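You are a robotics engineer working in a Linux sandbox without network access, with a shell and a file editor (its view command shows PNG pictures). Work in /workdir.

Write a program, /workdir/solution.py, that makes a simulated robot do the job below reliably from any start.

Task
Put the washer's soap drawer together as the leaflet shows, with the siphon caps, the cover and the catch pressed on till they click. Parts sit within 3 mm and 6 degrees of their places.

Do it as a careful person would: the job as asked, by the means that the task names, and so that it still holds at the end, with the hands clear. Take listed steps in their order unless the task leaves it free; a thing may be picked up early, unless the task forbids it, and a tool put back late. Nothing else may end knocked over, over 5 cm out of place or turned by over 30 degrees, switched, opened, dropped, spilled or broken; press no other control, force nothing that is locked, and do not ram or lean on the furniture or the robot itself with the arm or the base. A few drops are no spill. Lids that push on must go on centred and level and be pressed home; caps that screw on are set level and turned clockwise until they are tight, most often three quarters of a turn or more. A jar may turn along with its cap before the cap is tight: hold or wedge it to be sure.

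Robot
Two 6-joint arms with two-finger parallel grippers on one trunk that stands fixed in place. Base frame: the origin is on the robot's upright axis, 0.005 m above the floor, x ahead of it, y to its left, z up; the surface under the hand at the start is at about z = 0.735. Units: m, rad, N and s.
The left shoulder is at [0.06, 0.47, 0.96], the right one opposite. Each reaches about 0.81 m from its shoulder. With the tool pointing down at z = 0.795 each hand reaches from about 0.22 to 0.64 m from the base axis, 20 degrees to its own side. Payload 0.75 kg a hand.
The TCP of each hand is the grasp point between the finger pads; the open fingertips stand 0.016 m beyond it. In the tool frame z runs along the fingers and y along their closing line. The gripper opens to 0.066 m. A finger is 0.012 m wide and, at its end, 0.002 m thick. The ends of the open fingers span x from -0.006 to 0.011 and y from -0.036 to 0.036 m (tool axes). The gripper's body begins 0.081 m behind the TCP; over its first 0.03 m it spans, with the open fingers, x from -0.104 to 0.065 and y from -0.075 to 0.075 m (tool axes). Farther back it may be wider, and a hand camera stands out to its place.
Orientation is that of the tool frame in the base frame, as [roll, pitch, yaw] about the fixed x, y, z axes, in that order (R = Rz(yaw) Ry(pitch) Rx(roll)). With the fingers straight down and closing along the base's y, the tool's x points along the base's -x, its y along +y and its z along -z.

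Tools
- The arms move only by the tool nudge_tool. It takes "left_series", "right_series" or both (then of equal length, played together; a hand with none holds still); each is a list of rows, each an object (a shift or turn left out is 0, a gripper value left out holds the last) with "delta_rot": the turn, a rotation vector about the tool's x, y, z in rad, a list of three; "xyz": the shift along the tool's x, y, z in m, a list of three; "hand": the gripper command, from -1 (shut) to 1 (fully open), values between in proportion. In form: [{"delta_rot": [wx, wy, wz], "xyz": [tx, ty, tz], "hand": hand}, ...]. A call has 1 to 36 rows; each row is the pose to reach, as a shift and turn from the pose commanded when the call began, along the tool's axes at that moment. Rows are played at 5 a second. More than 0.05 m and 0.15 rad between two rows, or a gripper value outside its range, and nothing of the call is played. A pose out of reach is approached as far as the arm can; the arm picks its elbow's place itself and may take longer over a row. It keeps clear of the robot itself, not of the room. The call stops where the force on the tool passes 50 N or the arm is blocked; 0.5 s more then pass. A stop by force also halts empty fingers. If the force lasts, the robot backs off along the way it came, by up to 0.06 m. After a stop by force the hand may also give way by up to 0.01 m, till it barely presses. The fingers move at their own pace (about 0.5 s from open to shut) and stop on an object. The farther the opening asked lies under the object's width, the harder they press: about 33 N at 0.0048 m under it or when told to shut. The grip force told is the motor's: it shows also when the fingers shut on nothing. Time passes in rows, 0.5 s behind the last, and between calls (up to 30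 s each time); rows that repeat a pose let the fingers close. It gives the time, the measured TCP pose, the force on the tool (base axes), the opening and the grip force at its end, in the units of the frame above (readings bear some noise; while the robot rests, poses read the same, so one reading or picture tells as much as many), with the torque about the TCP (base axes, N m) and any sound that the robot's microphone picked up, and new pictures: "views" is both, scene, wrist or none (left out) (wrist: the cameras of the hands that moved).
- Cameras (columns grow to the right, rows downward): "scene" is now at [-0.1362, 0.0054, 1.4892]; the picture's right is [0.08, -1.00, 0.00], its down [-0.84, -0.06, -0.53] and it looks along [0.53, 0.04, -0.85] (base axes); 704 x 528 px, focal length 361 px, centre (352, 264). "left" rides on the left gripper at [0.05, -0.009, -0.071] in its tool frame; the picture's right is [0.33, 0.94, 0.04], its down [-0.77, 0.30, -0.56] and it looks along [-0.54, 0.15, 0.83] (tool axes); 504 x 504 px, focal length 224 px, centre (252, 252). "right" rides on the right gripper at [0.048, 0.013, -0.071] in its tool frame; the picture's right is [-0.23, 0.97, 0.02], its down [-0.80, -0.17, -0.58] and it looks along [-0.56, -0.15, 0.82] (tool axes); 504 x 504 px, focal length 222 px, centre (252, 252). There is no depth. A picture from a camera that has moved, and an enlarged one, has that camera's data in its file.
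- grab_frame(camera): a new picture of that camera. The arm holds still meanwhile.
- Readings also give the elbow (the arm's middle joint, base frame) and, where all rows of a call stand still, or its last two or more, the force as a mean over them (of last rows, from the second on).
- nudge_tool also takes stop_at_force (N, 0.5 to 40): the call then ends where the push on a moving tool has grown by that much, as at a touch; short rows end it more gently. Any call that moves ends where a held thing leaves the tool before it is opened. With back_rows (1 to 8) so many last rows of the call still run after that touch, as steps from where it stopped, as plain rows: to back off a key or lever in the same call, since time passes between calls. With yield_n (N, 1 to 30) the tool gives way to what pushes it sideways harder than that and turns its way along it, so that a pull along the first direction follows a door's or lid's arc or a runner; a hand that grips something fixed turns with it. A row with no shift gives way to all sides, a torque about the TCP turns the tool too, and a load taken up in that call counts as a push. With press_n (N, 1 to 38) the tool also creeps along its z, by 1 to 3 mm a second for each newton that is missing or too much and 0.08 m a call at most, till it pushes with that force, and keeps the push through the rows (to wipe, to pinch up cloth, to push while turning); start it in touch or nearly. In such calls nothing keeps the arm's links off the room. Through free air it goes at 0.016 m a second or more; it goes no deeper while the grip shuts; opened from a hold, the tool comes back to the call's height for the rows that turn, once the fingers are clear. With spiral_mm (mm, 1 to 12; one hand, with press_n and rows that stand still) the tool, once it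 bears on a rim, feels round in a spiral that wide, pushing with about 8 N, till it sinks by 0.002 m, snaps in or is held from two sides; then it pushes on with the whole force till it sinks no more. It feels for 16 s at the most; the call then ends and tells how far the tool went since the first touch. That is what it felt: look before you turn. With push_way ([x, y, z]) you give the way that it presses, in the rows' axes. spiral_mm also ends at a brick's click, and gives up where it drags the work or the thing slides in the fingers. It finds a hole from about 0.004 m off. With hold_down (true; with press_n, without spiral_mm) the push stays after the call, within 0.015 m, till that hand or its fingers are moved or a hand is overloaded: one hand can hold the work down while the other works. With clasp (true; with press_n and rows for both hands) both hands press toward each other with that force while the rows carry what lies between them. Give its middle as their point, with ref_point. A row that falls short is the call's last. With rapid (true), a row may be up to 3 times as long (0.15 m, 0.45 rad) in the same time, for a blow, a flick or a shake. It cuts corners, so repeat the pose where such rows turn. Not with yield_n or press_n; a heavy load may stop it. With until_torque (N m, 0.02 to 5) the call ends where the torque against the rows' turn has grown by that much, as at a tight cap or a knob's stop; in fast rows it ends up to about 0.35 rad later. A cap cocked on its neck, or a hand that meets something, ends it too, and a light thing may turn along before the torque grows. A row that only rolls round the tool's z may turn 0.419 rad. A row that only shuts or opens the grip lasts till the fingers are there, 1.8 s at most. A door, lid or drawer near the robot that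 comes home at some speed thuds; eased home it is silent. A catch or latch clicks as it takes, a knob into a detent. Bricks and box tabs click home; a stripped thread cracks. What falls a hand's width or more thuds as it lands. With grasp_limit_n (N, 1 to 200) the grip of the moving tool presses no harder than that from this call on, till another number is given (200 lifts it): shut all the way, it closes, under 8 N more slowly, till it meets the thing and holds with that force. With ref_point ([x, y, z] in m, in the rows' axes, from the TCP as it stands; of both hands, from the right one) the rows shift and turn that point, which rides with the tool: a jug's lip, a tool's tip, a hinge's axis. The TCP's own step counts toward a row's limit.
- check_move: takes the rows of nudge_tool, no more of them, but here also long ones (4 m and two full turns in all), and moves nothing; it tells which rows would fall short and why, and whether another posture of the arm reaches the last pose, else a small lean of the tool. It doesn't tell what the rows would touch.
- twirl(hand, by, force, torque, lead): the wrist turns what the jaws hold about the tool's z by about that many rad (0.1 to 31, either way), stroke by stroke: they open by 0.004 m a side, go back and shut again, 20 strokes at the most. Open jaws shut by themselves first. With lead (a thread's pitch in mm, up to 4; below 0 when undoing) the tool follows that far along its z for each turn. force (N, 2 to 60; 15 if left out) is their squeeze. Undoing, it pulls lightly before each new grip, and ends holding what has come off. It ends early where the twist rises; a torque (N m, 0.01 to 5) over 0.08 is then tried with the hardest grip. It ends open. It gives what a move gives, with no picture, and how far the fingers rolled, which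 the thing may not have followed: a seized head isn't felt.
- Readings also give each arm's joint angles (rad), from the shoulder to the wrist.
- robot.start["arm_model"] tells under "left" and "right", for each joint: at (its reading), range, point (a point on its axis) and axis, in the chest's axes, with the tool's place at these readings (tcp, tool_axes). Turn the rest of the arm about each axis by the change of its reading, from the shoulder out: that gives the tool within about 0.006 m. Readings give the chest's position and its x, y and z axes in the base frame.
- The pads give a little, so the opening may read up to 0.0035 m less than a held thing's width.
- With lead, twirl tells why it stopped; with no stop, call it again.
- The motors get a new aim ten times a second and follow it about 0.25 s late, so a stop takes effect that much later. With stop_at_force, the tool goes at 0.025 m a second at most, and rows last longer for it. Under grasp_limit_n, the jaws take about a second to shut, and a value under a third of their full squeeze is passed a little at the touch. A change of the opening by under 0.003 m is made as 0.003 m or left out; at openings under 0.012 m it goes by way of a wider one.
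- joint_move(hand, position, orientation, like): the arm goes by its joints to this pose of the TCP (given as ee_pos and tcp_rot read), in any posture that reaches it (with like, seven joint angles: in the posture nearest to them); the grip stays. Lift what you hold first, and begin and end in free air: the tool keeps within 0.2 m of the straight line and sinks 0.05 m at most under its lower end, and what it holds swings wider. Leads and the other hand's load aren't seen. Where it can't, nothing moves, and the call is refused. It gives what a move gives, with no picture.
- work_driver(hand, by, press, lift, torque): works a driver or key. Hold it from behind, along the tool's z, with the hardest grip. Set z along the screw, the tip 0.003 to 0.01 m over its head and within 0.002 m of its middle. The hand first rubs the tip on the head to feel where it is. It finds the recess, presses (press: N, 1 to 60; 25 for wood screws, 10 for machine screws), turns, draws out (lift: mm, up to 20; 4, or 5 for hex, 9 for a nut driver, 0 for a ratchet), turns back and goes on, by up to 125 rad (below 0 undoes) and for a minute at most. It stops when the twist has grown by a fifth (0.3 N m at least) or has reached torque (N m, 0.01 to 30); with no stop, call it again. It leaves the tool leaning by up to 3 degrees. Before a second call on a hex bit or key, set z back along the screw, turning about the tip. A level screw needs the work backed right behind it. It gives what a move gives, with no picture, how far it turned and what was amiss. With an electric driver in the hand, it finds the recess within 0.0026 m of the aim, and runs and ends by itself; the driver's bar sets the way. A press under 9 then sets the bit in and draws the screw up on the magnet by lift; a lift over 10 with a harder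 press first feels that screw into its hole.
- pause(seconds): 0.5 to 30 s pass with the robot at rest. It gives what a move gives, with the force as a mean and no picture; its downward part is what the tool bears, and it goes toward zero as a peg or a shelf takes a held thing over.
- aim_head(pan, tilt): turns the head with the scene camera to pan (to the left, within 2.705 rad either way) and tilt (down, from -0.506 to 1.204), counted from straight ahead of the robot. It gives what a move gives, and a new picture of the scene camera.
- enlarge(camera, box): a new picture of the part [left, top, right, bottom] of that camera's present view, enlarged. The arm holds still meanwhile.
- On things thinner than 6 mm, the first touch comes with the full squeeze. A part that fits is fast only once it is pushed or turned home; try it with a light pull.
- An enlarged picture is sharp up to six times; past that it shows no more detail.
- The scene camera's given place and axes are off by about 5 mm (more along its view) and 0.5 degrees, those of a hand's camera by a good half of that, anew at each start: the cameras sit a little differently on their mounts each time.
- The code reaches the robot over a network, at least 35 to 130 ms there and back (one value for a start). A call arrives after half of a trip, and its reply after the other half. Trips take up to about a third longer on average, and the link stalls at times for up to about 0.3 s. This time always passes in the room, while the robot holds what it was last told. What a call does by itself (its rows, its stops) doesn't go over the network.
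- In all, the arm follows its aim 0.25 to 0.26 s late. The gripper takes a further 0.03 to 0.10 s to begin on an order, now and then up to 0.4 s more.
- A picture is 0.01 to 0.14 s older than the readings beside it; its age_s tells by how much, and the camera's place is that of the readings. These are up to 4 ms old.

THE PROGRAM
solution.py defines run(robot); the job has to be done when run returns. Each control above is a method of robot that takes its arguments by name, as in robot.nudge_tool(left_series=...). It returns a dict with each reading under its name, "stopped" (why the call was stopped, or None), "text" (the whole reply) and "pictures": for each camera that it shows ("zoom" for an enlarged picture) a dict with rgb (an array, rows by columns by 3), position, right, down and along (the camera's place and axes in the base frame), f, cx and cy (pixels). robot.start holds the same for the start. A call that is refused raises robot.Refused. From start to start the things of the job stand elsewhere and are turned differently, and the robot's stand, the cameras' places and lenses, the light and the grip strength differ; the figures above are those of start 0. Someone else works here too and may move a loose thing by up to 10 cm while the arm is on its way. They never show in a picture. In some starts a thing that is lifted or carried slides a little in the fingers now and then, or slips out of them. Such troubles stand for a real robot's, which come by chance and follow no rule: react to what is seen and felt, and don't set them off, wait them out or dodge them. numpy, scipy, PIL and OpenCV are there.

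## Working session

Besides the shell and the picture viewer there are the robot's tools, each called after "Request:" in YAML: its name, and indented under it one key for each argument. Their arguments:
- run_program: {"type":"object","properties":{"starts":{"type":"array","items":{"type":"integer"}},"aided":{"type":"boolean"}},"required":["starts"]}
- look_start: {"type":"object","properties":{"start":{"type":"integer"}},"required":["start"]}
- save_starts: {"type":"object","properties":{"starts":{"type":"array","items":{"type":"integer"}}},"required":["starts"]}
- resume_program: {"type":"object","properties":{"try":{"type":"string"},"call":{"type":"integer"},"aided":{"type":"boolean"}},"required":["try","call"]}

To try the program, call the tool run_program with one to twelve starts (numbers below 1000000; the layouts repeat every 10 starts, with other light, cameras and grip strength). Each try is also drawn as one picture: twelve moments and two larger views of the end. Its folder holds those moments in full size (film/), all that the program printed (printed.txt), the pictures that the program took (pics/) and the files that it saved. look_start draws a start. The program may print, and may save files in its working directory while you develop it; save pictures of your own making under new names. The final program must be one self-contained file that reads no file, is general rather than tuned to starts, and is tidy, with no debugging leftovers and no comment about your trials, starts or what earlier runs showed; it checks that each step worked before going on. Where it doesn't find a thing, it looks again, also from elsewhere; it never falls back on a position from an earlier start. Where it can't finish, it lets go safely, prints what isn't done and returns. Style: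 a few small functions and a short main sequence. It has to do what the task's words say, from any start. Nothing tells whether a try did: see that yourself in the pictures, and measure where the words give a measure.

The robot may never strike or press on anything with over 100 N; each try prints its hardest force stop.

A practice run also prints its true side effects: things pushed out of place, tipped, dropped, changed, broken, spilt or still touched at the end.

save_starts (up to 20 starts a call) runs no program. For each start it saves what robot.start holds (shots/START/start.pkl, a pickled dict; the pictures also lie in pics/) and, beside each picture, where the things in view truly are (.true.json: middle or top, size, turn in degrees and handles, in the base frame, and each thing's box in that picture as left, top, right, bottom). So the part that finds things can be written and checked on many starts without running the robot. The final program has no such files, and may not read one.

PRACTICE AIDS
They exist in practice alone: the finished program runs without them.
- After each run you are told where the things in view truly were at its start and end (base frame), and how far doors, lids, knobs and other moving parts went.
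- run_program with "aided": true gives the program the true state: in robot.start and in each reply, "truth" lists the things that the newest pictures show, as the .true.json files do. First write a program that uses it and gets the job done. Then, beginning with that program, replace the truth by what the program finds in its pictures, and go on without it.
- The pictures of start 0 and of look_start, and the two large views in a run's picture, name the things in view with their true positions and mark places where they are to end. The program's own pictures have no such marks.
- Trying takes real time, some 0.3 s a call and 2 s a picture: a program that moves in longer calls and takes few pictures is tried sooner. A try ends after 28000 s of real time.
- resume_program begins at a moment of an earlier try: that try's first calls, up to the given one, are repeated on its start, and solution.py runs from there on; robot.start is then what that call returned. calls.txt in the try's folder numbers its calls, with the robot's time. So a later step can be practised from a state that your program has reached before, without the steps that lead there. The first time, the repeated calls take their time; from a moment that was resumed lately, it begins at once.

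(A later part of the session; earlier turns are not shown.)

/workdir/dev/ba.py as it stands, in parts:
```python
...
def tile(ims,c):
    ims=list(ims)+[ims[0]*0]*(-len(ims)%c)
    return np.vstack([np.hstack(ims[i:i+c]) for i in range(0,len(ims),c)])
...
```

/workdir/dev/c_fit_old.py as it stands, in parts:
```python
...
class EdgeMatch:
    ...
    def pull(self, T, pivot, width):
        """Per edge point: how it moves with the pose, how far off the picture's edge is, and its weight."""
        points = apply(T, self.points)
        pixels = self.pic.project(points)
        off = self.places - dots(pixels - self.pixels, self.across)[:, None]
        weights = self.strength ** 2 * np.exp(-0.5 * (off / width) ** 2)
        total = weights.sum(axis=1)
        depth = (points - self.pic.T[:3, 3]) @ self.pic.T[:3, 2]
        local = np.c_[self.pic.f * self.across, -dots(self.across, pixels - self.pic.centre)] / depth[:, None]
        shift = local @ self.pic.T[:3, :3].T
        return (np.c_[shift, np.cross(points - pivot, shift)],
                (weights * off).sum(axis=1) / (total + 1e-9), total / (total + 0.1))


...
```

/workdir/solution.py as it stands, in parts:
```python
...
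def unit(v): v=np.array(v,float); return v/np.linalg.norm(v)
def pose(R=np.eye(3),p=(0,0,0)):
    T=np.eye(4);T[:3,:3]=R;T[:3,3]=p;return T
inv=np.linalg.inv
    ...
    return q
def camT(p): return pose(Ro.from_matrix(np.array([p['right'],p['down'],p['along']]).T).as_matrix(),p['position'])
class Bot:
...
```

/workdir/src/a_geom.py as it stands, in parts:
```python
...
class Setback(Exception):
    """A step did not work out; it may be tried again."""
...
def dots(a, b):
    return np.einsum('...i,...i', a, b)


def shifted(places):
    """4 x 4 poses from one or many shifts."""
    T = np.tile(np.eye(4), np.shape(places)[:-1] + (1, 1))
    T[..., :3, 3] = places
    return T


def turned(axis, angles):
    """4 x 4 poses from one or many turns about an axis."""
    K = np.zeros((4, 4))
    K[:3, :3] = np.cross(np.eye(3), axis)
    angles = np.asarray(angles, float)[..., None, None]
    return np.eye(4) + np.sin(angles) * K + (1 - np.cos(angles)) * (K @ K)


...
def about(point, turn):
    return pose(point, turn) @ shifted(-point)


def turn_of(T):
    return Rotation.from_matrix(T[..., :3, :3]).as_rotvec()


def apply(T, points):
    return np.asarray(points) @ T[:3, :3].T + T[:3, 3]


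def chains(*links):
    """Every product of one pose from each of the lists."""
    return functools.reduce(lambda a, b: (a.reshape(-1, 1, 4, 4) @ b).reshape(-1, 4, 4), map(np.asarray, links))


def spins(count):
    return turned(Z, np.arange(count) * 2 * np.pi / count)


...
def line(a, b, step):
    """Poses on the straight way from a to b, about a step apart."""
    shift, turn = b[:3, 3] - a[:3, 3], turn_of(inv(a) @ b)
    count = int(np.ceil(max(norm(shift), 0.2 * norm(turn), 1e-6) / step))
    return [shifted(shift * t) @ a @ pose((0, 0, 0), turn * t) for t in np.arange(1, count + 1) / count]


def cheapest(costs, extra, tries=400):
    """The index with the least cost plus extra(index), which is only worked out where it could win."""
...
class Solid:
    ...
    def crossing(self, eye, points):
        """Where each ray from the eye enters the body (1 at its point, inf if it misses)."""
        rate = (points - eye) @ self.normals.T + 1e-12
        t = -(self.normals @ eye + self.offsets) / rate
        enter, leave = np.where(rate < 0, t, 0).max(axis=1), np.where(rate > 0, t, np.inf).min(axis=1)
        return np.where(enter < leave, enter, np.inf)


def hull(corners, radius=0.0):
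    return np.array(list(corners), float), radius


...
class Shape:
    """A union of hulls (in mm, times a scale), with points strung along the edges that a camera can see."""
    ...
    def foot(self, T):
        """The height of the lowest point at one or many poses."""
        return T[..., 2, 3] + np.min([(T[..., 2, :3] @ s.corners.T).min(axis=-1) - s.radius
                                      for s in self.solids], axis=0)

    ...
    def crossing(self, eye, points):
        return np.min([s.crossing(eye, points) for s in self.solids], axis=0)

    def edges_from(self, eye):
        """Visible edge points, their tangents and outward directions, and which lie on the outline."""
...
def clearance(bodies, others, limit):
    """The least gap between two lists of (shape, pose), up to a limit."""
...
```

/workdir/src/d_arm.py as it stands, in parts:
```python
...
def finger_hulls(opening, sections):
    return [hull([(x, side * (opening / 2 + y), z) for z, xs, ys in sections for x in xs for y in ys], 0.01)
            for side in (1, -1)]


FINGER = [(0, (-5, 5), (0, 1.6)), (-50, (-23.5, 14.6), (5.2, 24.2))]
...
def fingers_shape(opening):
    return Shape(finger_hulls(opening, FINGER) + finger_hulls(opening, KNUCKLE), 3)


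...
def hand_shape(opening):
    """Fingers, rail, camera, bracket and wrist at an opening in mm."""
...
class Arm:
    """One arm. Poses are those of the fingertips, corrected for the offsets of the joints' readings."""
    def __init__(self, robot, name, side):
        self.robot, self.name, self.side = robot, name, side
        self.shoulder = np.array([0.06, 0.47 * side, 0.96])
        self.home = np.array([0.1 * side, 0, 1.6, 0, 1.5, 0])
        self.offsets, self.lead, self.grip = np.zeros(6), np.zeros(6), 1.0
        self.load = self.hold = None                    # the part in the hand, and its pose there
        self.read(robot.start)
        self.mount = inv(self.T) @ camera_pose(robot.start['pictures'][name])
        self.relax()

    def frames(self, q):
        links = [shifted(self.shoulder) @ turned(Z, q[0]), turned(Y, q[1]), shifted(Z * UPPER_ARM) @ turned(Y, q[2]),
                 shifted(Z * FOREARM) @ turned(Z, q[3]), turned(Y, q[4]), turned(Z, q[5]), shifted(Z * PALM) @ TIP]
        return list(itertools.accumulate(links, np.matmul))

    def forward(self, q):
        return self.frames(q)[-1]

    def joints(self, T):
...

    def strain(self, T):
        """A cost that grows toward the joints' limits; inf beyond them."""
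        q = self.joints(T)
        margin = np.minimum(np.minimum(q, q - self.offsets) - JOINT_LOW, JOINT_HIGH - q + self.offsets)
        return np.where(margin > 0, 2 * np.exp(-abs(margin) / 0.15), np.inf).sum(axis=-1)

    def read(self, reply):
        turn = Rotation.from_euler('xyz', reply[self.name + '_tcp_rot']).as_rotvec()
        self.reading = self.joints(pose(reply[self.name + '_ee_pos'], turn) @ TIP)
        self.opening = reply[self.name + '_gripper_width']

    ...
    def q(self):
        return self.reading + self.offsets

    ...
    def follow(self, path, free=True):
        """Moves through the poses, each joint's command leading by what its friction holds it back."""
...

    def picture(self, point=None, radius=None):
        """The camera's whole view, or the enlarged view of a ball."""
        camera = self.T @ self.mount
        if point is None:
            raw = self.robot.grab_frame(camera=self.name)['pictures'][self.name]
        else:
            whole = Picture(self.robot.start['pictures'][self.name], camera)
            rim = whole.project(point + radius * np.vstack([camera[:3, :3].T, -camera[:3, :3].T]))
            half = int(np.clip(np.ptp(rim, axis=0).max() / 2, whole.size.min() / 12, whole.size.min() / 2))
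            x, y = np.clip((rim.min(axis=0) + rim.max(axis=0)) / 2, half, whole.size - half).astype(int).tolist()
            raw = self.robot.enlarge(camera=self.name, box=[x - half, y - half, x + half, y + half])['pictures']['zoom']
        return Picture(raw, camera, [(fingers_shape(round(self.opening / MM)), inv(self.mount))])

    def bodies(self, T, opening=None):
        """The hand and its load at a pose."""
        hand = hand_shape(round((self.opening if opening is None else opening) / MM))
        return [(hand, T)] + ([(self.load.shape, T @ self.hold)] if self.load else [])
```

View /tmp/m.png

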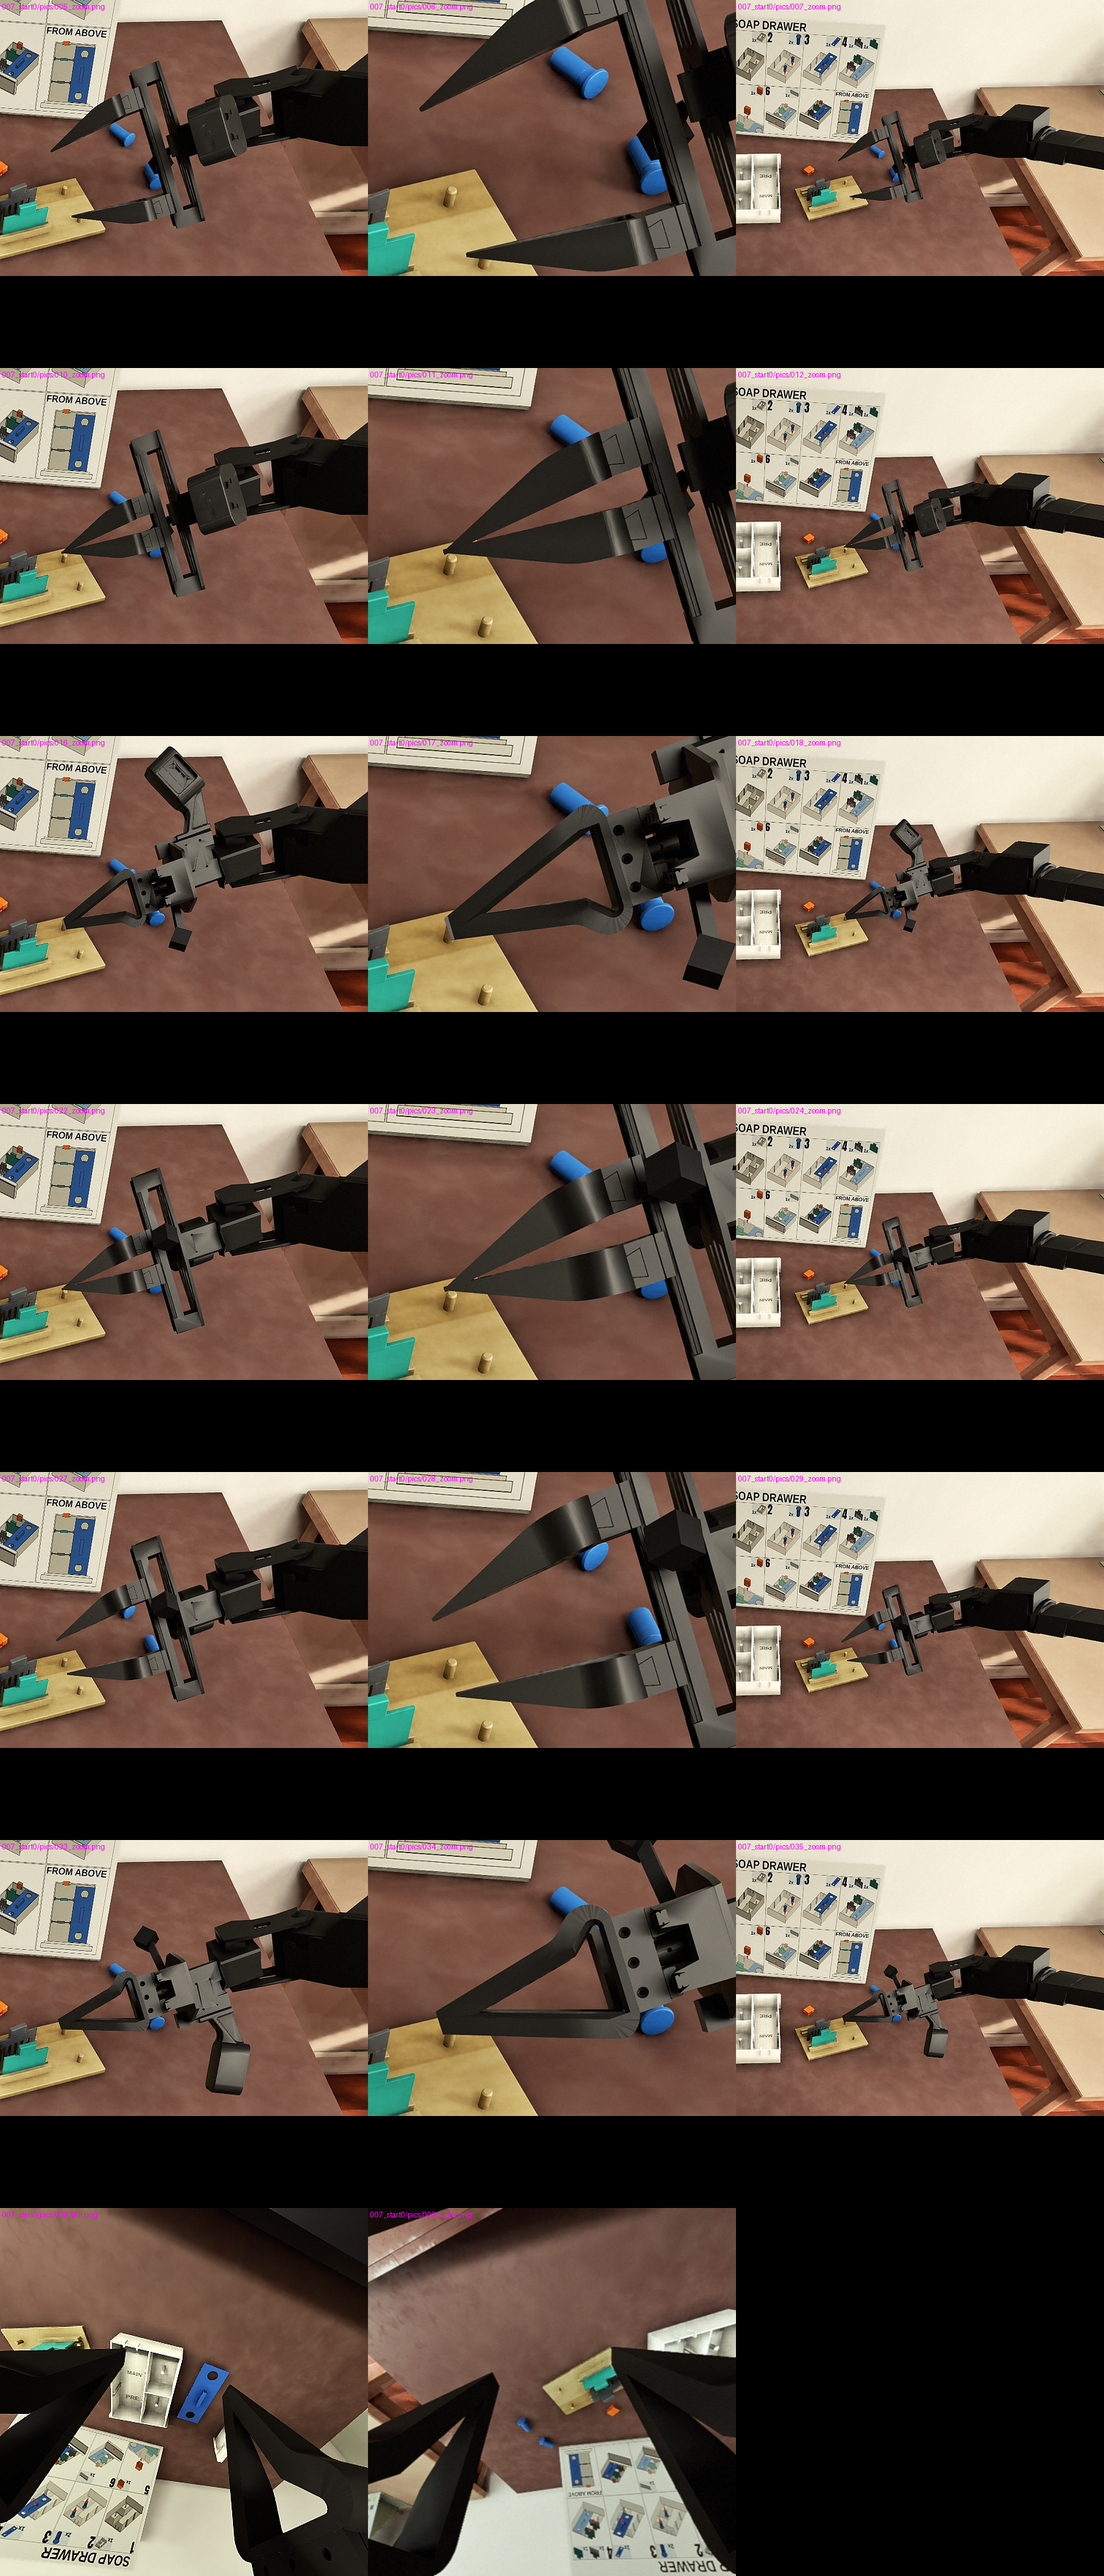

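```bash
cd /workdir && cat > src/b_parts.py <<'E'
# ---------------------------------------------------------------- the parts (sizes in mm, at scale 1)

# hue (degrees), saturation and value ranges; and how the colour differs from what lies around it
COLOURS = {'blue': ((197, 240), (0.4, 1), (0.12, 1), (-0.7, 0, 0.7)),
           'teal': ((145, 190), (0.25, 1), (0.1, 1), (-0.7, 0.7, 0)),
           'orange': ((10, 38), (0.76, 1), (0.4, 1), (0.7, 0, -0.7)),
           'wood': ((33, 62), (0.27, 0.7), (0.45, 1), (0.3, 0.7, 0)),
           'grey': ((0, 360), (0, 0.24), (0.1, 0.6), (-0.9, 0, 0.55)),
           'white': ((0, 360), (0, 0.28), (0.35, 1), (0, 0.5, 0.5)),
           'black': ((0, 360), (0, 1), (0, 0.25), (-0.6, -0.6, -0.5))}
UPRIGHT, BOTH = np.eye(4)[None], (1, -1)
FLAT, ON_END, UPENDED = turned(X, [np.pi / 2]), turned(Y, [np.pi / 2]), turned(X, [np.pi])
LEANS, ALL_ROUND = range(-45, 46, 15), range(-180, 180, 15)
SOFTENER_X, MAIN_X = 39.25, -34.25                      # the middles of the shell's two sides


class Part:
    """A thing on the table: its looks, how it can rest and be gripped, and where it belongs on the shell."""

    def __init__(self, name, colour, shape, scale, rests=(UPRIGHT,), twins=1, grasps=(), seat=None,
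                 entry=0, travel=0, clicks=False):
        self.name, self.colour, self.shape, self.clicks = name, colour, shape, clicks
        self.rests = np.array([shifted(-Z * shape.foot(R)) @ R for R in np.vstack(rests) @ shifted(-shape.middle)])
        self.twins = spins(twins)                       # the turns that leave it looking the same
        if grasps:
            self.grasps, self.widths, self.grasp_costs, self.seat_costs = map(np.array, zip(*grasps))
            self.grasps[:, :3, 3] *= scale * MM
            self.widths = self.widths * scale * MM
        self.seat = None if seat is None else shifted(np.array(seat) * scale * MM)
        self.entry, self.travel = entry * scale * MM, travel * scale * MM  # first touch above the seat; how far to guide it
        self.T, self.seated = None, False

    @property
    def middle(self):
        return apply(self.T, self.shape.middle)

    @property
    def body(self):
        return self.shape, self.T


def pinches(point, across, width, angles, depth=0, cost=0.0, seat_cost=np.inf):
    """Grasps that close along an axis, with the hand swung about that axis and the tips a depth past the point."""
    toward = -Y if across is Z else -Z
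    square = np.eye(4)
    square[:3, :3] = np.array([np.cross(across, toward), across, toward]).T
    return [(shifted(point) @ turned(across, angle * DEG) @ square @ flip @ shifted(Z * depth), width, cost, seat_cost)
            for angle in angles for flip in spins(2)]


def shell_part(scale):
    walls = [box((-75, 75), (-110, 110), (0, 3)), box((5, 75), (-1.5, 1.5), (0, 60)), box((-75, 75), (107, 110), (0, 60)),
             *(box((x - 1.5, x + 1.5), (-110, 110), (0, 60)) for x in (-73.5, 5, 73.5))]
    flange = hull((s * x, y, z) for s in BOTH for x, z in ((83, 0), (83, 55), (80, 60)) for y in (-110, -107))
    posts = [rod(SOFTENER_X, s * 52, 4.5, (1, 40), 1.8, 12) for s in BOTH]
    ribs = [box((MAIN_X + s * 11.8, MAIN_X + s * 14.8), (103, 113), (40, 62)) for s in BOTH]
    guides = [hull((x, at + s * y, z) for x in xs for y, z in ((1.9, 1), (5, 1), (5, 58), (4, 58), (1.9, 54)))
              for at in (-30, 52) for xs in ((-74, -67), (-1.5, 5)) for s in BOTH]
    grasps = (pinches((5, 15, 44), X, 3, LEANS) + pinches((-73.5, 10, 40), X, 3, LEANS, cost=4)
              + pinches((-30, -108.5, 40), Y, 3, LEANS, cost=5) + pinches((-8, 108.5, 45), Y, 3, LEANS, cost=5))
    return Part('shell', 'white', Shape([*walls, flange, *posts, *ribs, *guides], 3, scale), scale, grasps=grasps)


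def cap_part(scale, name, y):
    shape = Shape([rod(0, 0, 9, (0, 44), 1, 40), rod(0, 0, 13, (43, 46), 0.5, 40)], 1.5, scale)
    grasps = (pinches((0, 0, 44.5), Y, 26, range(0, 61, 15), 5, seat_cost=0)
              + pinches((0, 0, 44.5), Y, 26, range(75, 136, 15), 5, 1) + pinches((0, 0, 24), Y, 18, range(75, 136, 15), 3))
    return Part(name, 'blue', shape, scale, (turned(Y, [-84.6 * DEG]), UPRIGHT, UPENDED), 24, grasps,
                (SOFTENER_X, y, 5), 35, 20, True)


def cover_part(scale):
    lips = [box((s * 30, s * 32.2), (e * 3, e * 97), (0, 8.5)) for s in BOTH for e in BOTH]
    shape = Shape([box((-35.75, 35.75), (-100, 100), (8, 10)), box((-6, 6), (-27.7, 27.7), (8.5, 26), 1.5), *lips],
                  3, scale, [rod(0, s * 75, 14, (8, 10), 0, 32) for s in BOTH])
    return Part('cover', 'blue', shape, scale, twins=2, grasps=pinches((0, 0, 17), X, 12, LEANS, 2, seat_cost=0),
                seat=(SOFTENER_X, 0, 52), entry=8, travel=8, clicks=True)


def divider_part(scale, name, colour, plates, y):
    shape = Shape([*plates, box((-14, 14), (-4, 4), (54, 72), 1.4)], 1.5, scale)
    grasps = (pinches((0, 0, 62), Y, 8, LEANS, 3, seat_cost=0)
              + pinches((0, 0, 62), X, 28, range(-135, 136, 15), -1, 2, 2))
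    return Part(name, colour, shape, scale, (UPRIGHT, turned(X, [87.4 * DEG])), 2, grasps, (MAIN_X, y, 3), 57, 57)


def catch_part(scale):
    legs = [box((-11, 11), (s * 1.9, s * 6.5), (0, 14), 0.8) for s in BOTH]
    grasps = (pinches((0, 0, 20), Y, 13, ALL_ROUND, 3, seat_cost=0) + pinches((0, 0, 18), X, 22, ALL_ROUND, 1, seat_cost=8)
              + pinches((0, 0, 14), Z, 28, ALL_ROUND, 1, 1))
    return Part('catch', 'orange', Shape([box((-11, 11), (-6.5, 6.5), (14, 28), 2.3), *legs], 0.8, scale), scale,
                (FLAT, UPRIGHT, ON_END, UPENDED), 2, grasps, (MAIN_X, 108.5, 46), 16, 12, True)


def front_part(scale):
    frame = [box((-87.6, 87.6), (-3, 8), (60, 64)), *(box((s * 83.8, s * 87.6), (-3, 8), (0, 64)) for s in BOTH),
             *(box((s * 76.6, s * 87.6), (4.5, 8), (0, 64)) for s in BOTH)]
    return Part('front', 'white', Shape([box((-100, 100), (-18, 0), (0, 82), 2.6), *frame], 3, scale), scale,
                grasps=pinches((0, -9, 71), Y, 18, LEANS, 3, seat_cost=0), seat=(0, -110.6, 0), entry=60, travel=60)


def board_part(scale):
    rails = [box((-86, 6), (y + s * 2.5, y + s * 9), (8, 26), 1) for y in (-30, 30) for s in BOTH]
    pegs = [rod(60, y, 4, (8, 26), 0.8, 12) for y in (-30, 30)]
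    return Part('board', 'wood', Shape([box((-95, 95), (-60, 60), (0, 10), 1.5), *rails, *pegs], 3, scale), scale)


def leaflet_part():
    sheet = hull((x + t, y, z) for x, z in ((0, 0), (100, 275)) for y in (-200, 200) for t in (0, 4))
    return Part('leaflet', 'white', Shape([sheet], 6), 1)


def loose_parts(scale):
    """The parts that go on the shell, in the leaflet's order."""
    teeth = [box((s * a, s * b), (-1.5, 1.5), (0, 54)) for s in BOTH for a, b in ((3, 9), (15, 21), (27, 37))]
    return [cap_part(scale, 'rear cap', 52), cap_part(scale, 'front cap', -52), cover_part(scale),
            divider_part(scale, 'comb', 'grey', [box((-37, 37), (-1.5, 1.5), (40, 54)), *teeth], -30),
            divider_part(scale, 'gate', 'teal', [box((-37, 37), (-1.5, 1.5), (0, 54))], 52),
            catch_part(scale), front_part(scale)]


E
cat > src/c_fit.py <<'E'
# ---------------------------------------------------------------- fitting shapes to pictures

def camera_pose(raw):
    return pose(raw['position'], turn_of(np.array([raw['right'], raw['down'], raw['along']]).T))


class Picture:
    """A picture with its lens, the camera's pose T, and the bodies that ride along in front of the camera."""

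    def __init__(self, raw, T, riders=()):
        self.rgb, self.f, self.centre = np.asarray(raw['rgb']), raw['f'], np.array([raw['cx'], raw['cy']]) - 0.5
        self.T, self.riders, self.size = T, riders, np.array(self.rgb.shape[1::-1])
        self.smooth = cv2.GaussianBlur(self.rgb.astype(np.float32), (0, 0), 0.7)

    @property
    def eye(self):
        return self.T[:3, 3]

    @property
    def fingers(self):
        return [(shape, self.T @ T) for shape, T in self.riders]

    def project(self, points):
        local = (points - self.eye) @ self.T[:3, :3]
        return self.centre + self.f * local[..., :2] / np.maximum(local[..., 2:], 1e-3)

    def on_level(self, pixels, z):
        flat = (np.asarray(pixels) - self.centre) / self.f
        rays = np.concatenate([flat, np.ones_like(flat[..., :1])], axis=-1) @ self.T[:3, :3].T
        return self.eye + rays * (z - self.eye[2]) / np.minimum(rays[..., 2:], -1e-3)

    def shows(self, points, screens=()):
        """Which points lie in the picture and not behind the fingers or one of the (shape, pose) screens."""
        pixels = self.project(points)
        seen = ((pixels > 3) & (pixels < self.size - 4)).all(axis=1)
        rays = unit(points - self.eye)
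        for shape, T in [*self.fingers, *screens]:
            near = seen & (norm(np.cross(rays, apply(T, shape.middle) - self.eye), axis=1) < shape.reach)
            if near.any():
                seen[near] = shape.crossing(apply(inv(T), self.eye), apply(inv(T), points[near] - rays[near] * MM)) > 1
        return seen

    def colours(self, pixels):
        return cv2.remap(self.smooth, pixels.astype(np.float32), None, cv2.INTER_LINEAR,
                         borderMode=cv2.BORDER_REPLICATE)

    def coloured(self, colour):
        low, high = np.array(COLOURS[colour][:3]).T
        hsv = cv2.cvtColor(self.smooth / 256, cv2.COLOR_RGB2HSV)
        return ((hsv >= low) & (hsv <= high)).all(axis=2)

    def silhouette(self, bodies, shrink=1):
        canvas = np.zeros(self.size[::-1] // shrink, np.uint8)
        for shape, T in bodies:
            for solid in shape.solids:
                corners = solid.corners + solid.radius * unit(solid.corners - solid.corners.mean(axis=0))
                pixels = np.clip((self.project(apply(T, corners)) + 0.5) / shrink - 0.5, -2000, 2000)
                cv2.fillConvexPoly(canvas, cv2.convexHull((pixels * 8).astype(np.int32)), 1, shift=3)
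        return canvas


class EdgeMatch:
    """The picture's edges that lie within some pixels across each visible edge of a part."""

    def __init__(self, pic, part, T, span, screens):
        points, tangents, out, outline = part.shape.edges_from(apply(inv(T), pic.eye))
        seen = pic.shows(apply(T, points), screens)
        self.pic, self.points, outline = pic, points[seen], outline[seen]
        self.pixels = pic.project(apply(T, self.points))
        along = unit(pic.project(apply(T, self.points + tangents[seen] * 1e-4)) - self.pixels)
        self.across = along[:, ::-1] * [1, -1]
        outward = pic.project(apply(T, self.points + out[seen] * 1e-4)) - self.pixels
        self.across *= np.sign(dots(self.across, outward) + 1e-12)[:, None]
        steps = np.arange(-span - 2, span + 3.0)
        self.places = self.strength = np.zeros((0, 1))
        if not seen.any():
            return
        strip = self.pixels[:, None] + steps[:, None] * self.across[:, None]
        left, middle, right = (pic.colours(strip + k * along[:, None]) for k in (-1.5, 0, 1.5))
        colour = (left + middle + right) / 3
        fall, sideways = (colour[:, :-2] - colour[:, 2:]) / 2, (left - right)[:, 1:-1] / 3
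        slope = np.where(outline[:, None], fall @ np.float32(COLOURS[part.colour][3]), norm(fall, axis=2) * 0.58)
        a, b, c = slope[:, :-2], slope[:, 1:-1], slope[:, 2:]
        peak = (b > a) & (b >= c) & (b > 1.5) & (norm(sideways, axis=2) < 0.5 * norm(fall, axis=2))[:, 1:-1]
        strength = np.where(peak, b / (abs(b) + 8), 0)
        places = steps[2:-2] + np.where(peak, 0.5 * (a - c) / np.minimum(a - 2 * b + c, -1e-6), 0)
        best = np.argsort(-strength, axis=1)[:, :5]
        self.places, self.strength = (np.take_along_axis(v, best, axis=1) for v in (places, strength))

    def pull(self, T, pivot, width):
        """Per edge point: how it moves with the pose, how far off the picture's edge is, and its weight."""
        points = apply(T, self.points)
        pixels = self.pic.project(points)
        off = self.places - dots(pixels - self.pixels, self.across)[:, None]
        weights = self.strength ** 2 * np.exp(-0.5 * (off / width) ** 2)
        total = weights.sum(axis=1)
        depth = (points - self.pic.eye) @ self.pic.T[:3, 2]
        local = np.c_[self.pic.f * self.across, -dots(self.across, pixels - self.pic.centre)] / depth[:, None]
        shift = local @ self.pic.T[:3, :3].T
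        return (np.c_[shift, np.cross(points - pivot, shift)],
                (weights * off).sum(axis=1) / (total + 1e-9), total / (total + 0.1))


class Fit:
    """Refines a part's pose by its edges, sought up to a span (m) away.

    The doubt is the first pose's spread: sideways and in height (mm), in tilt and in heading (degrees).
    """

    def __init__(self, part, T, pics, doubt, span, screens=()):
        pivot, moved = apply(T, part.shape.middle), np.zeros(6)
        prior = np.diag(np.repeat(np.array(doubt) * [MM, MM, DEG, DEG], [2, 1, 2, 1]) ** -2.0)
        zooms = np.array([pic.f / norm(pivot - pic.eye) for pic in pics])
        spans = np.minimum(span * zooms, 70)
        for stage in range(2 + int(np.log(max(spans.max() / 3, 1)) / np.log(1.5) + 0.5)):
            reaches = np.maximum(spans / 1.5 ** stage, 3).round()
            self.matches = [EdgeMatch(pic, part, T, reach, screens) for pic, reach in zip(pics, reaches)]
            for share in (2, 2.5, 3):
                pulls = [match.pull(T, pivot, reach / share) for match, reach in zip(self.matches, reaches)]
                J, off, weight = map(np.concatenate, zip(*pulls))
                trust = weight / np.repeat(0.5 + reaches / share, [len(p[1]) for p in pulls]) ** 2
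                step = np.linalg.solve((J.T * trust) @ J + prior, J.T @ (trust * off) - prior @ moved)
                T = shifted(step[:3]) @ about(pivot, step[3:]) @ T
                pivot, moved = pivot + step[:3], moved + step
        self.T, self.count = T, len(off)
        matched = ((weight > 0.25) * np.exp(-0.5 * off ** 2)).sum()
        self.score = matched / (len(off) + 15) - 0.002 * moved @ prior @ moved


def best_fit(part, starts, pics, doubt, span, screens=(), enough=1.0):
    """The best of the fits from several first poses; it stops at one that scores enough."""
    best = None
    for T in starts:
        fit = Fit(part, T, pics, doubt, span, screens)
        best = fit if best is None or fit.score > best.score else best
        if best.score >= enough:
            break
    return best


def scattered(part, T, doubt, count):
    """A pose, and others strewn around it by the doubt."""
    spread = np.repeat(np.array(doubt) * [MM, MM, DEG, DEG], [2, 1, 2, 1])
    steps = np.random.default_rng(0).normal(size=(count - 1, 6)) * spread * 0.7
    return [T] + [shifted(s[:3]) @ about(apply(T, part.shape.middle), s[3:]) @ T for s in steps]


E
cat > src/e_cell.py <<'E'
# ---------------------------------------------------------------- the work place, and moving about in it

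STAND = Shape([box((-200, 185), (-700, 700), (650, 835)), *(rod(60, s * 470, 110, (800, 1000), 0, 8) for s in BOTH)], 30)
FOREARM_SHAPE = Shape([box((-30, 30), (-35, 35), (0, 330))], 20)


class Cell:
    """What is known of the arms, the table and the things on it."""

    def __init__(self, robot):
        self.arms = [Arm(robot, 'right', -1), Arm(robot, 'left', 1)]
        self.table, self.leaflet = 0.735, leaflet_part()
        self.size_parts(1.0)

    def size_parts(self, scale):
        self.shell, self.board, self.loose = shell_part(scale), board_part(scale), loose_parts(scale)
        self.things = sorted([self.leaflet, self.shell, self.board, *self.loose], key=lambda part: -part.shape.reach)

    def other(self, arm):
        return self.arms[arm is self.arms[0]]

    def place_shell(self, T):
        for part in self.loose:
            if part.seated:
                part.T = T @ inv(self.shell.T) @ part.T
        self.shell.T = T

    def standing(self, *but):
        """The things whose places are known and that are in no hand."""
        loads = [arm.load for arm in self.arms]
        return [part for part in self.things if part.T is not None and part not in (*but, *loads)]

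    def bodies(self, *but):
        return [part.body for part in self.standing(*but)]

    def obstacles(self, arm, *but):
        other = self.other(arm)
        return self.bodies(*but) + other.bodies(other.T) + [(FOREARM_SHAPE, other.frames(other.q)[2]), (STAND, np.eye(4))]


def lowest(bodies):
    return min(shape.foot(T) for shape, T in bodies)


def crossing_at(arm, end, level, tuck):
    """A way through the joints' space that stays above a level, with the arm drawn in by a share on the way."""
    def raised(T):
        return shifted(Z * max(0, level - lowest(arm.bodies(T)))) @ T

    a, b = arm.joints(raised(arm.T)), arm.joints(raised(end))
    count = 3 + int(20 * tuck + max(abs(b - a) / [0.05, 0.05, 0.06, 0.09, 0.09, 0.09]))
    t = np.sin(np.linspace(0, np.pi / 2, count))[:, None] ** 2
    way = a + t * (b - a)
    way += tuck * np.sin(np.pi * t) * (arm.home - way) * [0, 1, 1, 1, 1, 0]
    return np.array([raised(arm.forward(q)) for q in way])


def travel(cell, arm, end, height=0.11):
    """Goes straight up, across at the first clear height from the given one on, and straight down to a pose."""
    others = cell.obstacles(arm)
    for room, tuck, more in itertools.product((0.02, 0.006), (0, 0.35, 0.7), (0, 0.03, 0.06, 0.1, 0.16)):
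        way = crossing_at(arm, end, cell.table + height + more, tuck)
        if np.isfinite(arm.strain(way, 0.04)).all() and all(clearance(arm.bodies(T), others, room) >= room for T in way):
            return arm.follow([*line(arm.T, way[0], 0.015), way[0], *way, way[-1], *line(way[-1], end, 0.015)])
    raise Setback(f'the {arm.name} arm has no clear way')


def park(cell, arm):
    if abs(arm.q - arm.home)[:3].max() > 0.15:
        travel(cell, arm, arm.forward(np.r_[arm.home[:5], np.clip(arm.q[5], -2.5, 2.5)]), 0.14)


def view(cell, arm, points, distance, toward=Z, skip=(), height=0.11):
    """Takes the camera to where it sees the points well, from about a distance and a direction."""
    middle = (points.min(axis=0) + points.max(axis=0)) / 2
    cameras = chains([shifted(middle)], spins(18), turned(Y, np.arange(110, 180, 11) * DEG), spins(18),
                     shifted(-Z * distance * np.array([[1], [1.3], [1.7], [2.3]])), [turned(X, -20 * DEG)])
    tools, sights = cameras @ inv(arm.mount), cameras[:, :3, 3] - middle
    costs = (arm.strain(tools) + 2 * np.arccos(np.clip(unit(sights) @ unit(toward), -1, 1))
             + 2 * norm(sights, axis=1) / distance + 0.1 * abs(arm.joints(tools) - arm.q).sum(axis=1))
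    costs[hand_shape(66).foot(tools) < cell.table + height] = np.inf
    others, screens = cell.obstacles(arm), [b for b in cell.obstacles(arm) if b[0] not in [p.shape for p in skip]]
    lens = arm.lens()

    def drawbacks(index):
        lens.T = cameras[index]
        if clearance(arm.bodies(tools[index]), others, 0.04) < 0.04:
            return np.inf
        return 4 * (1 - lens.shows(points, screens).mean())

    best, _ = cheapest(costs, drawbacks, 1500)
    if best is None:
        raise Setback(f'the {arm.name} camera has no free view')
    travel(cell, arm, tools[best], height)


def landmarks(part, T=None):
    return apply(part.T if T is None else T, part.shape.skin[::len(part.shape.skin) // 40])


E
python - <<'E'
s=open('/workdir/src/d_arm.py').read()
s=s.replace('''    def strain(self, T):''','''    def strain(self, T, slack=0.0):''').replace("JOINT_HIGH - q + self.offsets)\n","JOINT_HIGH - q + self.offsets) + slack\n")
a=s.index('    def picture(');b=s.index('    def bodies(')
s=s[:a]+'''    def lens(self, raw=None):
        """A picture as seen from where the camera is now."""
        raw = raw or self.robot.start['pictures'][self.name]
        return Picture(raw, self.T @ self.mount, [(fingers_shape(round(self.opening / MM)), inv(self.mount))])

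    def picture(self):
        return self.lens(self.robot.grab_frame(camera=self.name)['pictures'][self.name])

    def close_up(self, points, margin):
        """An enlarged picture of the points, with a margin (m) around them."""
        lens = self.lens()
        rim = lens.project(points[:, None] + margin * np.vstack([lens.T[:3, :2].T, -lens.T[:3, :2].T]))
        low, high = np.clip([rim.min(axis=(0, 1)), rim.max(axis=(0, 1))], 0, lens.size)
        half = int(np.clip(max(high - low) / 2, lens.size.min() / 12, lens.size.min() / 2))
        x, y = np.clip((low + high) / 2, half, lens.size - half).astype(int).tolist()
        reply = self.robot.enlarge(camera=self.name, box=[x - half, y - half, x + half, y + half])
        return self.lens(reply['pictures']['zoom'])

'''+s[b:]
open('/workdir/src/d_arm.py','w').write(s)
E
cat > src/f_see.py <<'E'
# ---------------------------------------------------------------- finding things

SEARCH_SPOTS = [(0.52, 0.05), (0.52, 0.36), (0.68, 0.15), (0.33, 0.2), (0.55, 0.55), (0.3, 0.45), (0.75, 0.4), (0.35, 0.0)]


def evidence(cell, part, pic):
    """Per pixel: 1 where the part's colour shows, 0 where it does not, and in between where something else stands."""
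    shown = pic.coloured(part.colour).astype(np.float32)
    alike = (part.colour, 'white' if part.colour == 'grey' else None)
    for thing in cell.standing(part):
        covered = cv2.dilate(pic.silhouette([thing.body]), np.ones((5, 5))) > 0
        shown[covered] = 0.2 if thing is cell.leaflet or thing.colour in alike else np.maximum(shown[covered], 0.2)
    shown[cv2.dilate(pic.silhouette(pic.fingers), np.ones((9, 9))) > 0] = 0.2
    return shown


def blobs(cell, part, pic, count):
    """Places on the table where a patch of the part's colour and size shows, the likeliest first."""
    shown = cv2.resize(evidence(cell, part, pic), pic.size // 2, interpolation=cv2.INTER_AREA)
    pixels = np.stack(np.meshgrid(*map(np.arange, pic.size // 2)), axis=-1) * 2 + 0.5
    places = pic.on_level(pixels, cell.table + apply(part.rests[0], part.shape.middle)[2])
    size = part.shape.reach * pic.f / 2 / (pic.eye[2] - cell.table)
    peaks = cv2.GaussianBlur(shown, (0, 0), size * 0.35) - cv2.GaussianBlur(shown, (0, 0), size)
    peaks[(abs(places[..., 0] - 0.62) > 0.42) | (abs(places[..., 1]) > 0.7)] = 0
    for _ in range(count):
        if peaks.max() > 0.06:
            place = places.reshape(-1, 3)[peaks.argmax()]
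            peaks[norm(places - place, axis=2) < part.shape.reach] = 0
            yield place


def guesses(cell, part, pic, place, count):
    """The resting poses near a place whose outlines best enclose the part's colour."""
    size = part.shape.reach * pic.f / norm(place - pic.eye)
    shrink = max(1, int(size / 22))
    slide = int(0.6 * size / shrink)
    shown = cv2.resize(evidence(cell, part, pic), pic.size // shrink, interpolation=cv2.INTER_AREA)
    shown = np.pad(shown, slide, constant_values=0.2)
    ranked = []
    for rest in part.rests:
        same = len(part.twins) if abs(rest[2, 2]) > 0.99 else 1
        for T in shifted([*place[:2], cell.table]) @ spins(24)[:24 // same] @ rest:
            inside = pic.silhouette([(part.shape, T)], shrink)
            halo = cv2.dilate(inside, np.ones((7, 7))) - inside
            pattern = np.float32(inside / max(inside.sum(), 1) - halo / max(halo.sum(), 1))
            _, score, _, at = cv2.minMaxLoc(cv2.matchTemplate(shown, pattern, cv2.TM_CCORR))
            middle = apply(T, part.shape.middle)
            found = pic.on_level(pic.project(middle) + (np.array(at) - slide) * shrink, middle[2])
            ranked.append((score, shifted(found - middle) @ T))
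    ranked.sort(key=lambda guess: -guess[0])
    return [T for score, T in ranked[:count] if score > 0.2]


def filled(cell, part, T, pic):
    """The share of the part's visible outline's inside that has its colour."""
    rows, columns = np.nonzero(pic.silhouette([(part.shape, T)])[::4, ::4])
    far = pic.eye + (np.c_[(np.c_[columns, rows] * 4 - pic.centre) / pic.f, np.ones(len(rows))]) @ pic.T[:3, :3].T
    depth = np.minimum(part.shape.crossing(apply(inv(T), pic.eye), apply(inv(T), far)), 1)
    seen = (depth < 1) & pic.shows(pic.eye + depth[:, None] * (far - pic.eye), cell.bodies(part))
    return pic.coloured(part.colour)[rows * 4, columns * 4][seen].sum() / (seen.sum() + 10)


def identify(cell, arm, part, place, doubt):
    """Looks closely at a place; the part's pose if it rests there."""
    pic = arm.close_up(place[None], part.shape.reach * 1.25 + 0.012)
    starts = guesses(cell, part, pic, place, 5)
    starts += [about(apply(T, part.shape.middle), Z * np.pi) @ T for T in starts[:3]]
    fit = best_fit(part, starts, [pic], doubt, part.shape.reach * 0.15, cell.bodies(part))
    if fit and fit.score > 0.2:
        fit = best_fit(part, scattered(part, fit.T, (3, 3, 2, 2), 6), [pic], doubt, 0.004, cell.bodies(part), 0.75)
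        note('identify', part, pic, fit, filled(cell, part, fit.T, pic))
        if fit.score > 0.5 and filled(cell, part, fit.T, pic) > 0.45:
            return fit.T
    return None


def search(cell, parts, doubt=(15, 6, 5, 15)):
    """Looks over the table, from more and more places, till all the parts are found."""
    for part in parts:
        part.T = None
    for spots, arm in itertools.product((SEARCH_SPOTS[:2], SEARCH_SPOTS[2:]), cell.arms):
        for x, y in spots:
            if all(part.T is not None for part in parts):
                return
            park(cell, cell.other(arm))
            patch = np.array([x, y * arm.side, cell.table]) + [(a, b, 0) for a in (-0.1, 0.1) for b in (-0.18, 0, 0.18)]
            view(cell, arm, patch, 0.36, np.array([-0.4, 0.2 * arm.side, 1]), height=0.15)
            whole = arm.picture()
            for part in parts:
                for place in blobs(cell, part, whole, 3):
                    if part.T is None:
                        part.T = identify(cell, arm, part, place, doubt)


# ---------------------------------------------------------------- calibration

def calibrate_camera(arm):
    """Corrects the camera's place on the hand by where the fingertips show."""
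    shape = Shape(finger_hulls(arm.opening / MM, FINGER), 1)
    pic = arm.close_up(apply(arm.T, [[0, s * arm.opening / 2, 0] for s in BOTH]), 0.018)
    pic.riders = ()
    fit = best_fit(Part('fingers', 'black', shape, 1), [arm.T @ shifted(Z * z) for z in (0, 0.004, -0.004)], [pic],
                   (4, 4, 0.02, 0.02), 0.01)
    note('fingers', None, pic, fit, (inv(arm.T) @ fit.T)[:3, 3] / MM)
    if fit.score > 0.4:
        arm.mount = inv(fit.T) @ pic.T
    return fit.score > 0.4


def shell_sightings(cell, arm):
    """The joints' readings, and the shell's pose from the camera, in several postures."""
    sightings, doubt, shell, mounted = [], (15, 15, 4, 4), cell.shell, False
    park(cell, cell.other(arm))
    for distance, x, y in ((0.3, -0.3, 0.3), (0.22, 0, 0), (0.24, 0.2, 0.9), (0.36, -0.4, 1.1), (0.24, -0.9, -0.2),
                           (0.33, -1, 0.2), (0.2, -0.5, 0.5)):
        view(cell, arm, landmarks(shell), distance, np.array([x, y * arm.side, 1]), [shell], 0.13)
        mounted = mounted or calibrate_camera(arm)
        pic = arm.close_up(landmarks(shell), 0.035)
        starts = guesses(cell, shell, pic, shell.middle, 1)
        starts = [shifted(apply(T, shell.shape.middle) - shell.middle) @ shell.T for T in starts] + [shell.T]
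        fit = best_fit(shell, starts + scattered(shell, starts[0], (10, 10, 3, 3), 14), [pic], doubt, 0.02, enough=0.6)
        fit = best_fit(shell, scattered(shell, fit.T, (2, 3, 1, 1), 5), [pic], doubt, 0.004)
        note('sighting', None, pic, fit)
        if fit.score > 0.45:
            shell.T = fit.T
            sightings.append((arm, arm.reading, inv(pic.T) @ fit.T))
    return sightings


def calibrate(cell):
    """Finds the joints' offsets, the parts' scale and the table's height from many views of the level shell."""
    def shell_pose(values):
        return pose(values[13:16], Z * values[16])

    def misfits(values):
        rows = [values[:12] / (np.tile([0.7, 2, 2, 2.5, 2.5, 3], 2) * DEG)]
        for arm, reading, seen in sightings:
            offsets = values[:12].reshape(2, 6)[cell.arms.index(arm)]
            camera = arm.forward(reading + offsets) @ arm.mount
            error = inv(camera) @ shell_pose(values) @ inv(shifted(seen[:3, 3] * (values[12] - 1)) @ seen)
            rows += [error[:3, 3] / MM, turn_of(error) / (0.25 * DEG)]
        return np.concatenate(rows)

    search(cell, [cell.leaflet, cell.shell][1:], (20, 20, 5, 15))
    if cell.shell.T is None:
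        raise Setback('the shell is not to be seen')
    groups = [shell_sightings(cell, arm) for arm in cell.arms]
    if min(map(len, groups)) < 4:
        raise Setback('the shell did not show well enough')
    sightings, T = sum(groups, []), cell.shell.T
    solved = least_squares(misfits, np.r_[np.zeros(12), 1, T[:3, 3], np.arctan2(T[1, 0], T[0, 0])], loss='soft_l1')
    note('calibrated', None, None, None, solved.x[:12] / DEG, solved.x[12:], np.abs(solved.fun[12:]).reshape(-1, 6).max(axis=1))
    if np.sort(abs(solved.fun))[-6] > 4:
        raise Setback('the views of the shell do not agree')
    for arm, offsets in zip(cell.arms, solved.x[:12].reshape(2, 6)):
        arm.offsets = offsets
    cell.size_parts(solved.x[12])
    cell.shell.T, cell.table = shell_pose(solved.x), solved.x[15]


E
cat > dev/debug.py <<'E'

# ---- development only
import time, pickle, traceback, os
np.set_printoptions(precision=2, suppress=True, linewidth=220)
OUT = open('out.txt', 'w'); DBG = dict(n=0, calls=0, truth={}, t0=time.time(), cell=None, clock=0)
_print = print
def print(*a): _print(f"[{DBG['calls']}]", *a, file=OUT, flush=True); _print(*a)
def log(*a): _print(f"[{DBG['calls']}]", *[f'{x:.3g}' if isinstance(x, (float, np.floating)) else x for x in a], file=OUT, flush=True)
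NAMES = {'shell': 'soap drawer shell', 'cover': 'softener cover', 'gate': 'liquid gate', 'comb': 'powder comb', 'front': 'drawer front', 'catch': 'drawer catch', 'board': 'slotted board', 'rear cap': 'siphon cap', 'front cap': 'siphon cap'}
def truth_err(part, T):
    ts = DBG['truth'].get(NAMES.get(part.name))
    if not ts: return ''
    m = apply(T, part.shape.middle); t = min(ts, key=lambda t: norm(m - t['centre']))
    return f"err{((m - t['centre']) / MM).round().astype(int)} yaw {np.arctan2(T[1,0],T[0,0])/DEG:.0f}/{t['yaw']:.0f} tilt {np.arccos(np.clip(T[2,2],-1,1))/DEG:.0f}/{t['tilt']}"
def note(what, part, pic, fit, *more):
    if fit is None: return log(what, part.name if part else '', *more)
    DBG['n'] += 1; os.makedirs('n', exist_ok=True); ims = []
    for m in fit.matches:
        im = m.pic.rgb.copy(); J, off, w = m.pull(fit.T, np.zeros(3), 1)
        for u, o, ww in zip(m.pic.project(apply(fit.T, m.points)), off, w):
            cv2.circle(im, tuple((u * 16).astype(int).tolist()), 12, (0, 220, 0) if ww > .25 and abs(o) < 1.2 else (255, 0, 0), -1, cv2.LINE_AA, 4)
        cv2.putText(im, f"{DBG['n']} {what} {part.name if part else ''} {fit.score:.2f}", (4, 20), 0, .7, (255, 0, 255), 2); ims.append(im[..., ::-1])
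    DBG.setdefault('notes', []).append(dict(what=what, part=part and part.name, T=fit.T, score=fit.score, jpg=[cv2.imencode('.jpg', i)[1] for i in ims], hands=[(a.T, a.opening, a.mount) for a in DBG['cell'].arms], world={p.name: p.T for p in DBG['cell'].standing()}, scale=DBG['cell'].shell.shape.high[0] / .083, table=DBG['cell'].table,
        pics=[dict(jpg=cv2.imencode('.jpg', m.pic.rgb, [1, 97, cv2.IMWRITE_JPEG_SAMPLING_FACTOR, cv2.IMWRITE_JPEG_SAMPLING_FACTOR_444])[1], f=m.pic.f, cx=m.pic.centre[0] + .5, cy=m.pic.centre[1] + .5, T=m.pic.T) for m in fit.matches]))
    log(f"#{DBG['n']}", what, part.name if part else '', f'{fit.score:.2f}/{fit.count}', truth_err(part, fit.T) if part else '', *more)
class Spy:
    def __init__(s, robot): s.robot, s.start, s.Refused = robot, robot.start, robot.Refused; s.keep(robot.start)
    def keep(s, r):
        DBG['clock'] = r.get('clock', DBG['clock']); DBG['last'] = {**DBG.get('last', {}), **{k: v for k, v in r.items() if k != 'pictures'}}
        t = r.get('truth') or []
        if isinstance(t, dict): t = t.get('things', [])
        for n in {x['name'] for x in t}: DBG['truth'][n] = [x for x in t if x['name'] == n]
        odd = [l for l in r['text'].split('\n') if l and not l.startswith(('left', 'right', 'chest', 'clock', 'head')) and 'picture' not in l and 'times; it' not in l]
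        if odd or r.get('stopped'): log('TOLD', odd, r.get('stopped'))
    def __getattr__(s, name):
        def call(**k):
            DBG['calls'] += 1; r = getattr(s.robot, name)(**k); s.keep(r); return r
        return call
_Cell = Cell
class Cell(_Cell):
    def __init__(s, robot): super().__init__(robot); DBG['cell'] = s
def guarded(fn):
    def run(robot):
        try: fn(Spy(robot))
        except Exception: log(traceback.format_exc()); _print('CRASH', traceback.format_exc()[-300:])
        finally:
            pickle.dump(DBG.get('notes', []), open('notes.pkl', 'wb')); log('end', f"real {time.time() - DBG['t0']:.0f} cpu {time.process_time():.0f} clock {DBG['clock']}")
    return run
E
cat > dev/show.py <<'E'
import sys,pickle,cv2,numpy as np
# show.py RUN cols size n n n ...   (RUN:n also allowed)
run,c,sz=sys.argv[1],int(sys.argv[2]),int(sys.argv[3]);ims=[];C={}
for a in sys.argv[4:]:
    r,n=a.split(':') if ':' in a else (run,a)
    if r not in C:C[r]=pickle.load(open(f'/workdir/runs/{r}/notes.pkl','rb'))
    lo,hi=(n.split('-')+[n])[:2]
    for k in range(int(lo),int(hi)+1): ims+=[cv2.resize(cv2.imdecode(j,1),(sz,sz),interpolation=cv2.INTER_AREA) for j in C[r][k-1]['jpg']]
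ims+=[ims[0]*0]*(-len(ims)%c)
cv2.imwrite('/tmp/s.png',np.vstack([np.hstack(ims[i:i+c]) for i in range(0,len(ims),c)]))
E
cat > dev/exp1.py <<'E'
@guarded
def run(robot):
    cell = Cell(robot)
    calibrate(cell)
    for arm in cell.arms:
        park(cell, cell.other(arm))
        view(cell, arm, np.array([[.8,-.2,.75],[.85,.2,1]]), .45, np.array([-1,.6*arm.side,.6]), height=.15)
        pic=arm.picture(); cell.leaflet.T=shifted([.77,0,cell.table]); note('leaf',None,pic,Fit(cell.leaflet,cell.leaflet.T,[pic],(.01,.01,.01,.01),.001)); cell.leaflet.T=None
    search(cell, [p for p in cell.things if p not in (cell.shell, cell.leaflet)])
    print('missing', [p.name for p in cell.things if p.T is None])
E
cat src/*.py dev/debug.py dev/exp1.py > solution.py; cd /tmp && time python -c "
exec(open('/workdir/solution.py').read())
class R: start=pickle.load(open('/workdir/shots/0/start.pkl','rb'))
c=Cell(R);a=c.arms[0];print(a.q,a.T,a.mount)"
```

```text
[ 0.89  0.4   1.27 -0.    1.49  0.89] [[-1.   -0.01 -0.01  0.32]
 [-0.01  1.   -0.01 -0.15]
 [ 0.01 -0.01 -1.    1.  ]
 [ 0.    0.    0.    1.  ]] [[-0.23 -0.8  -0.56  0.04]
 [ 0.97 -0.17 -0.15  0.01]
 [ 0.02 -0.58  0.82 -0.09]
 [ 0.    0.    0.    1.  ]]
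real	0m0.648s
user	0m0.662s
sys	0m0.093s
```

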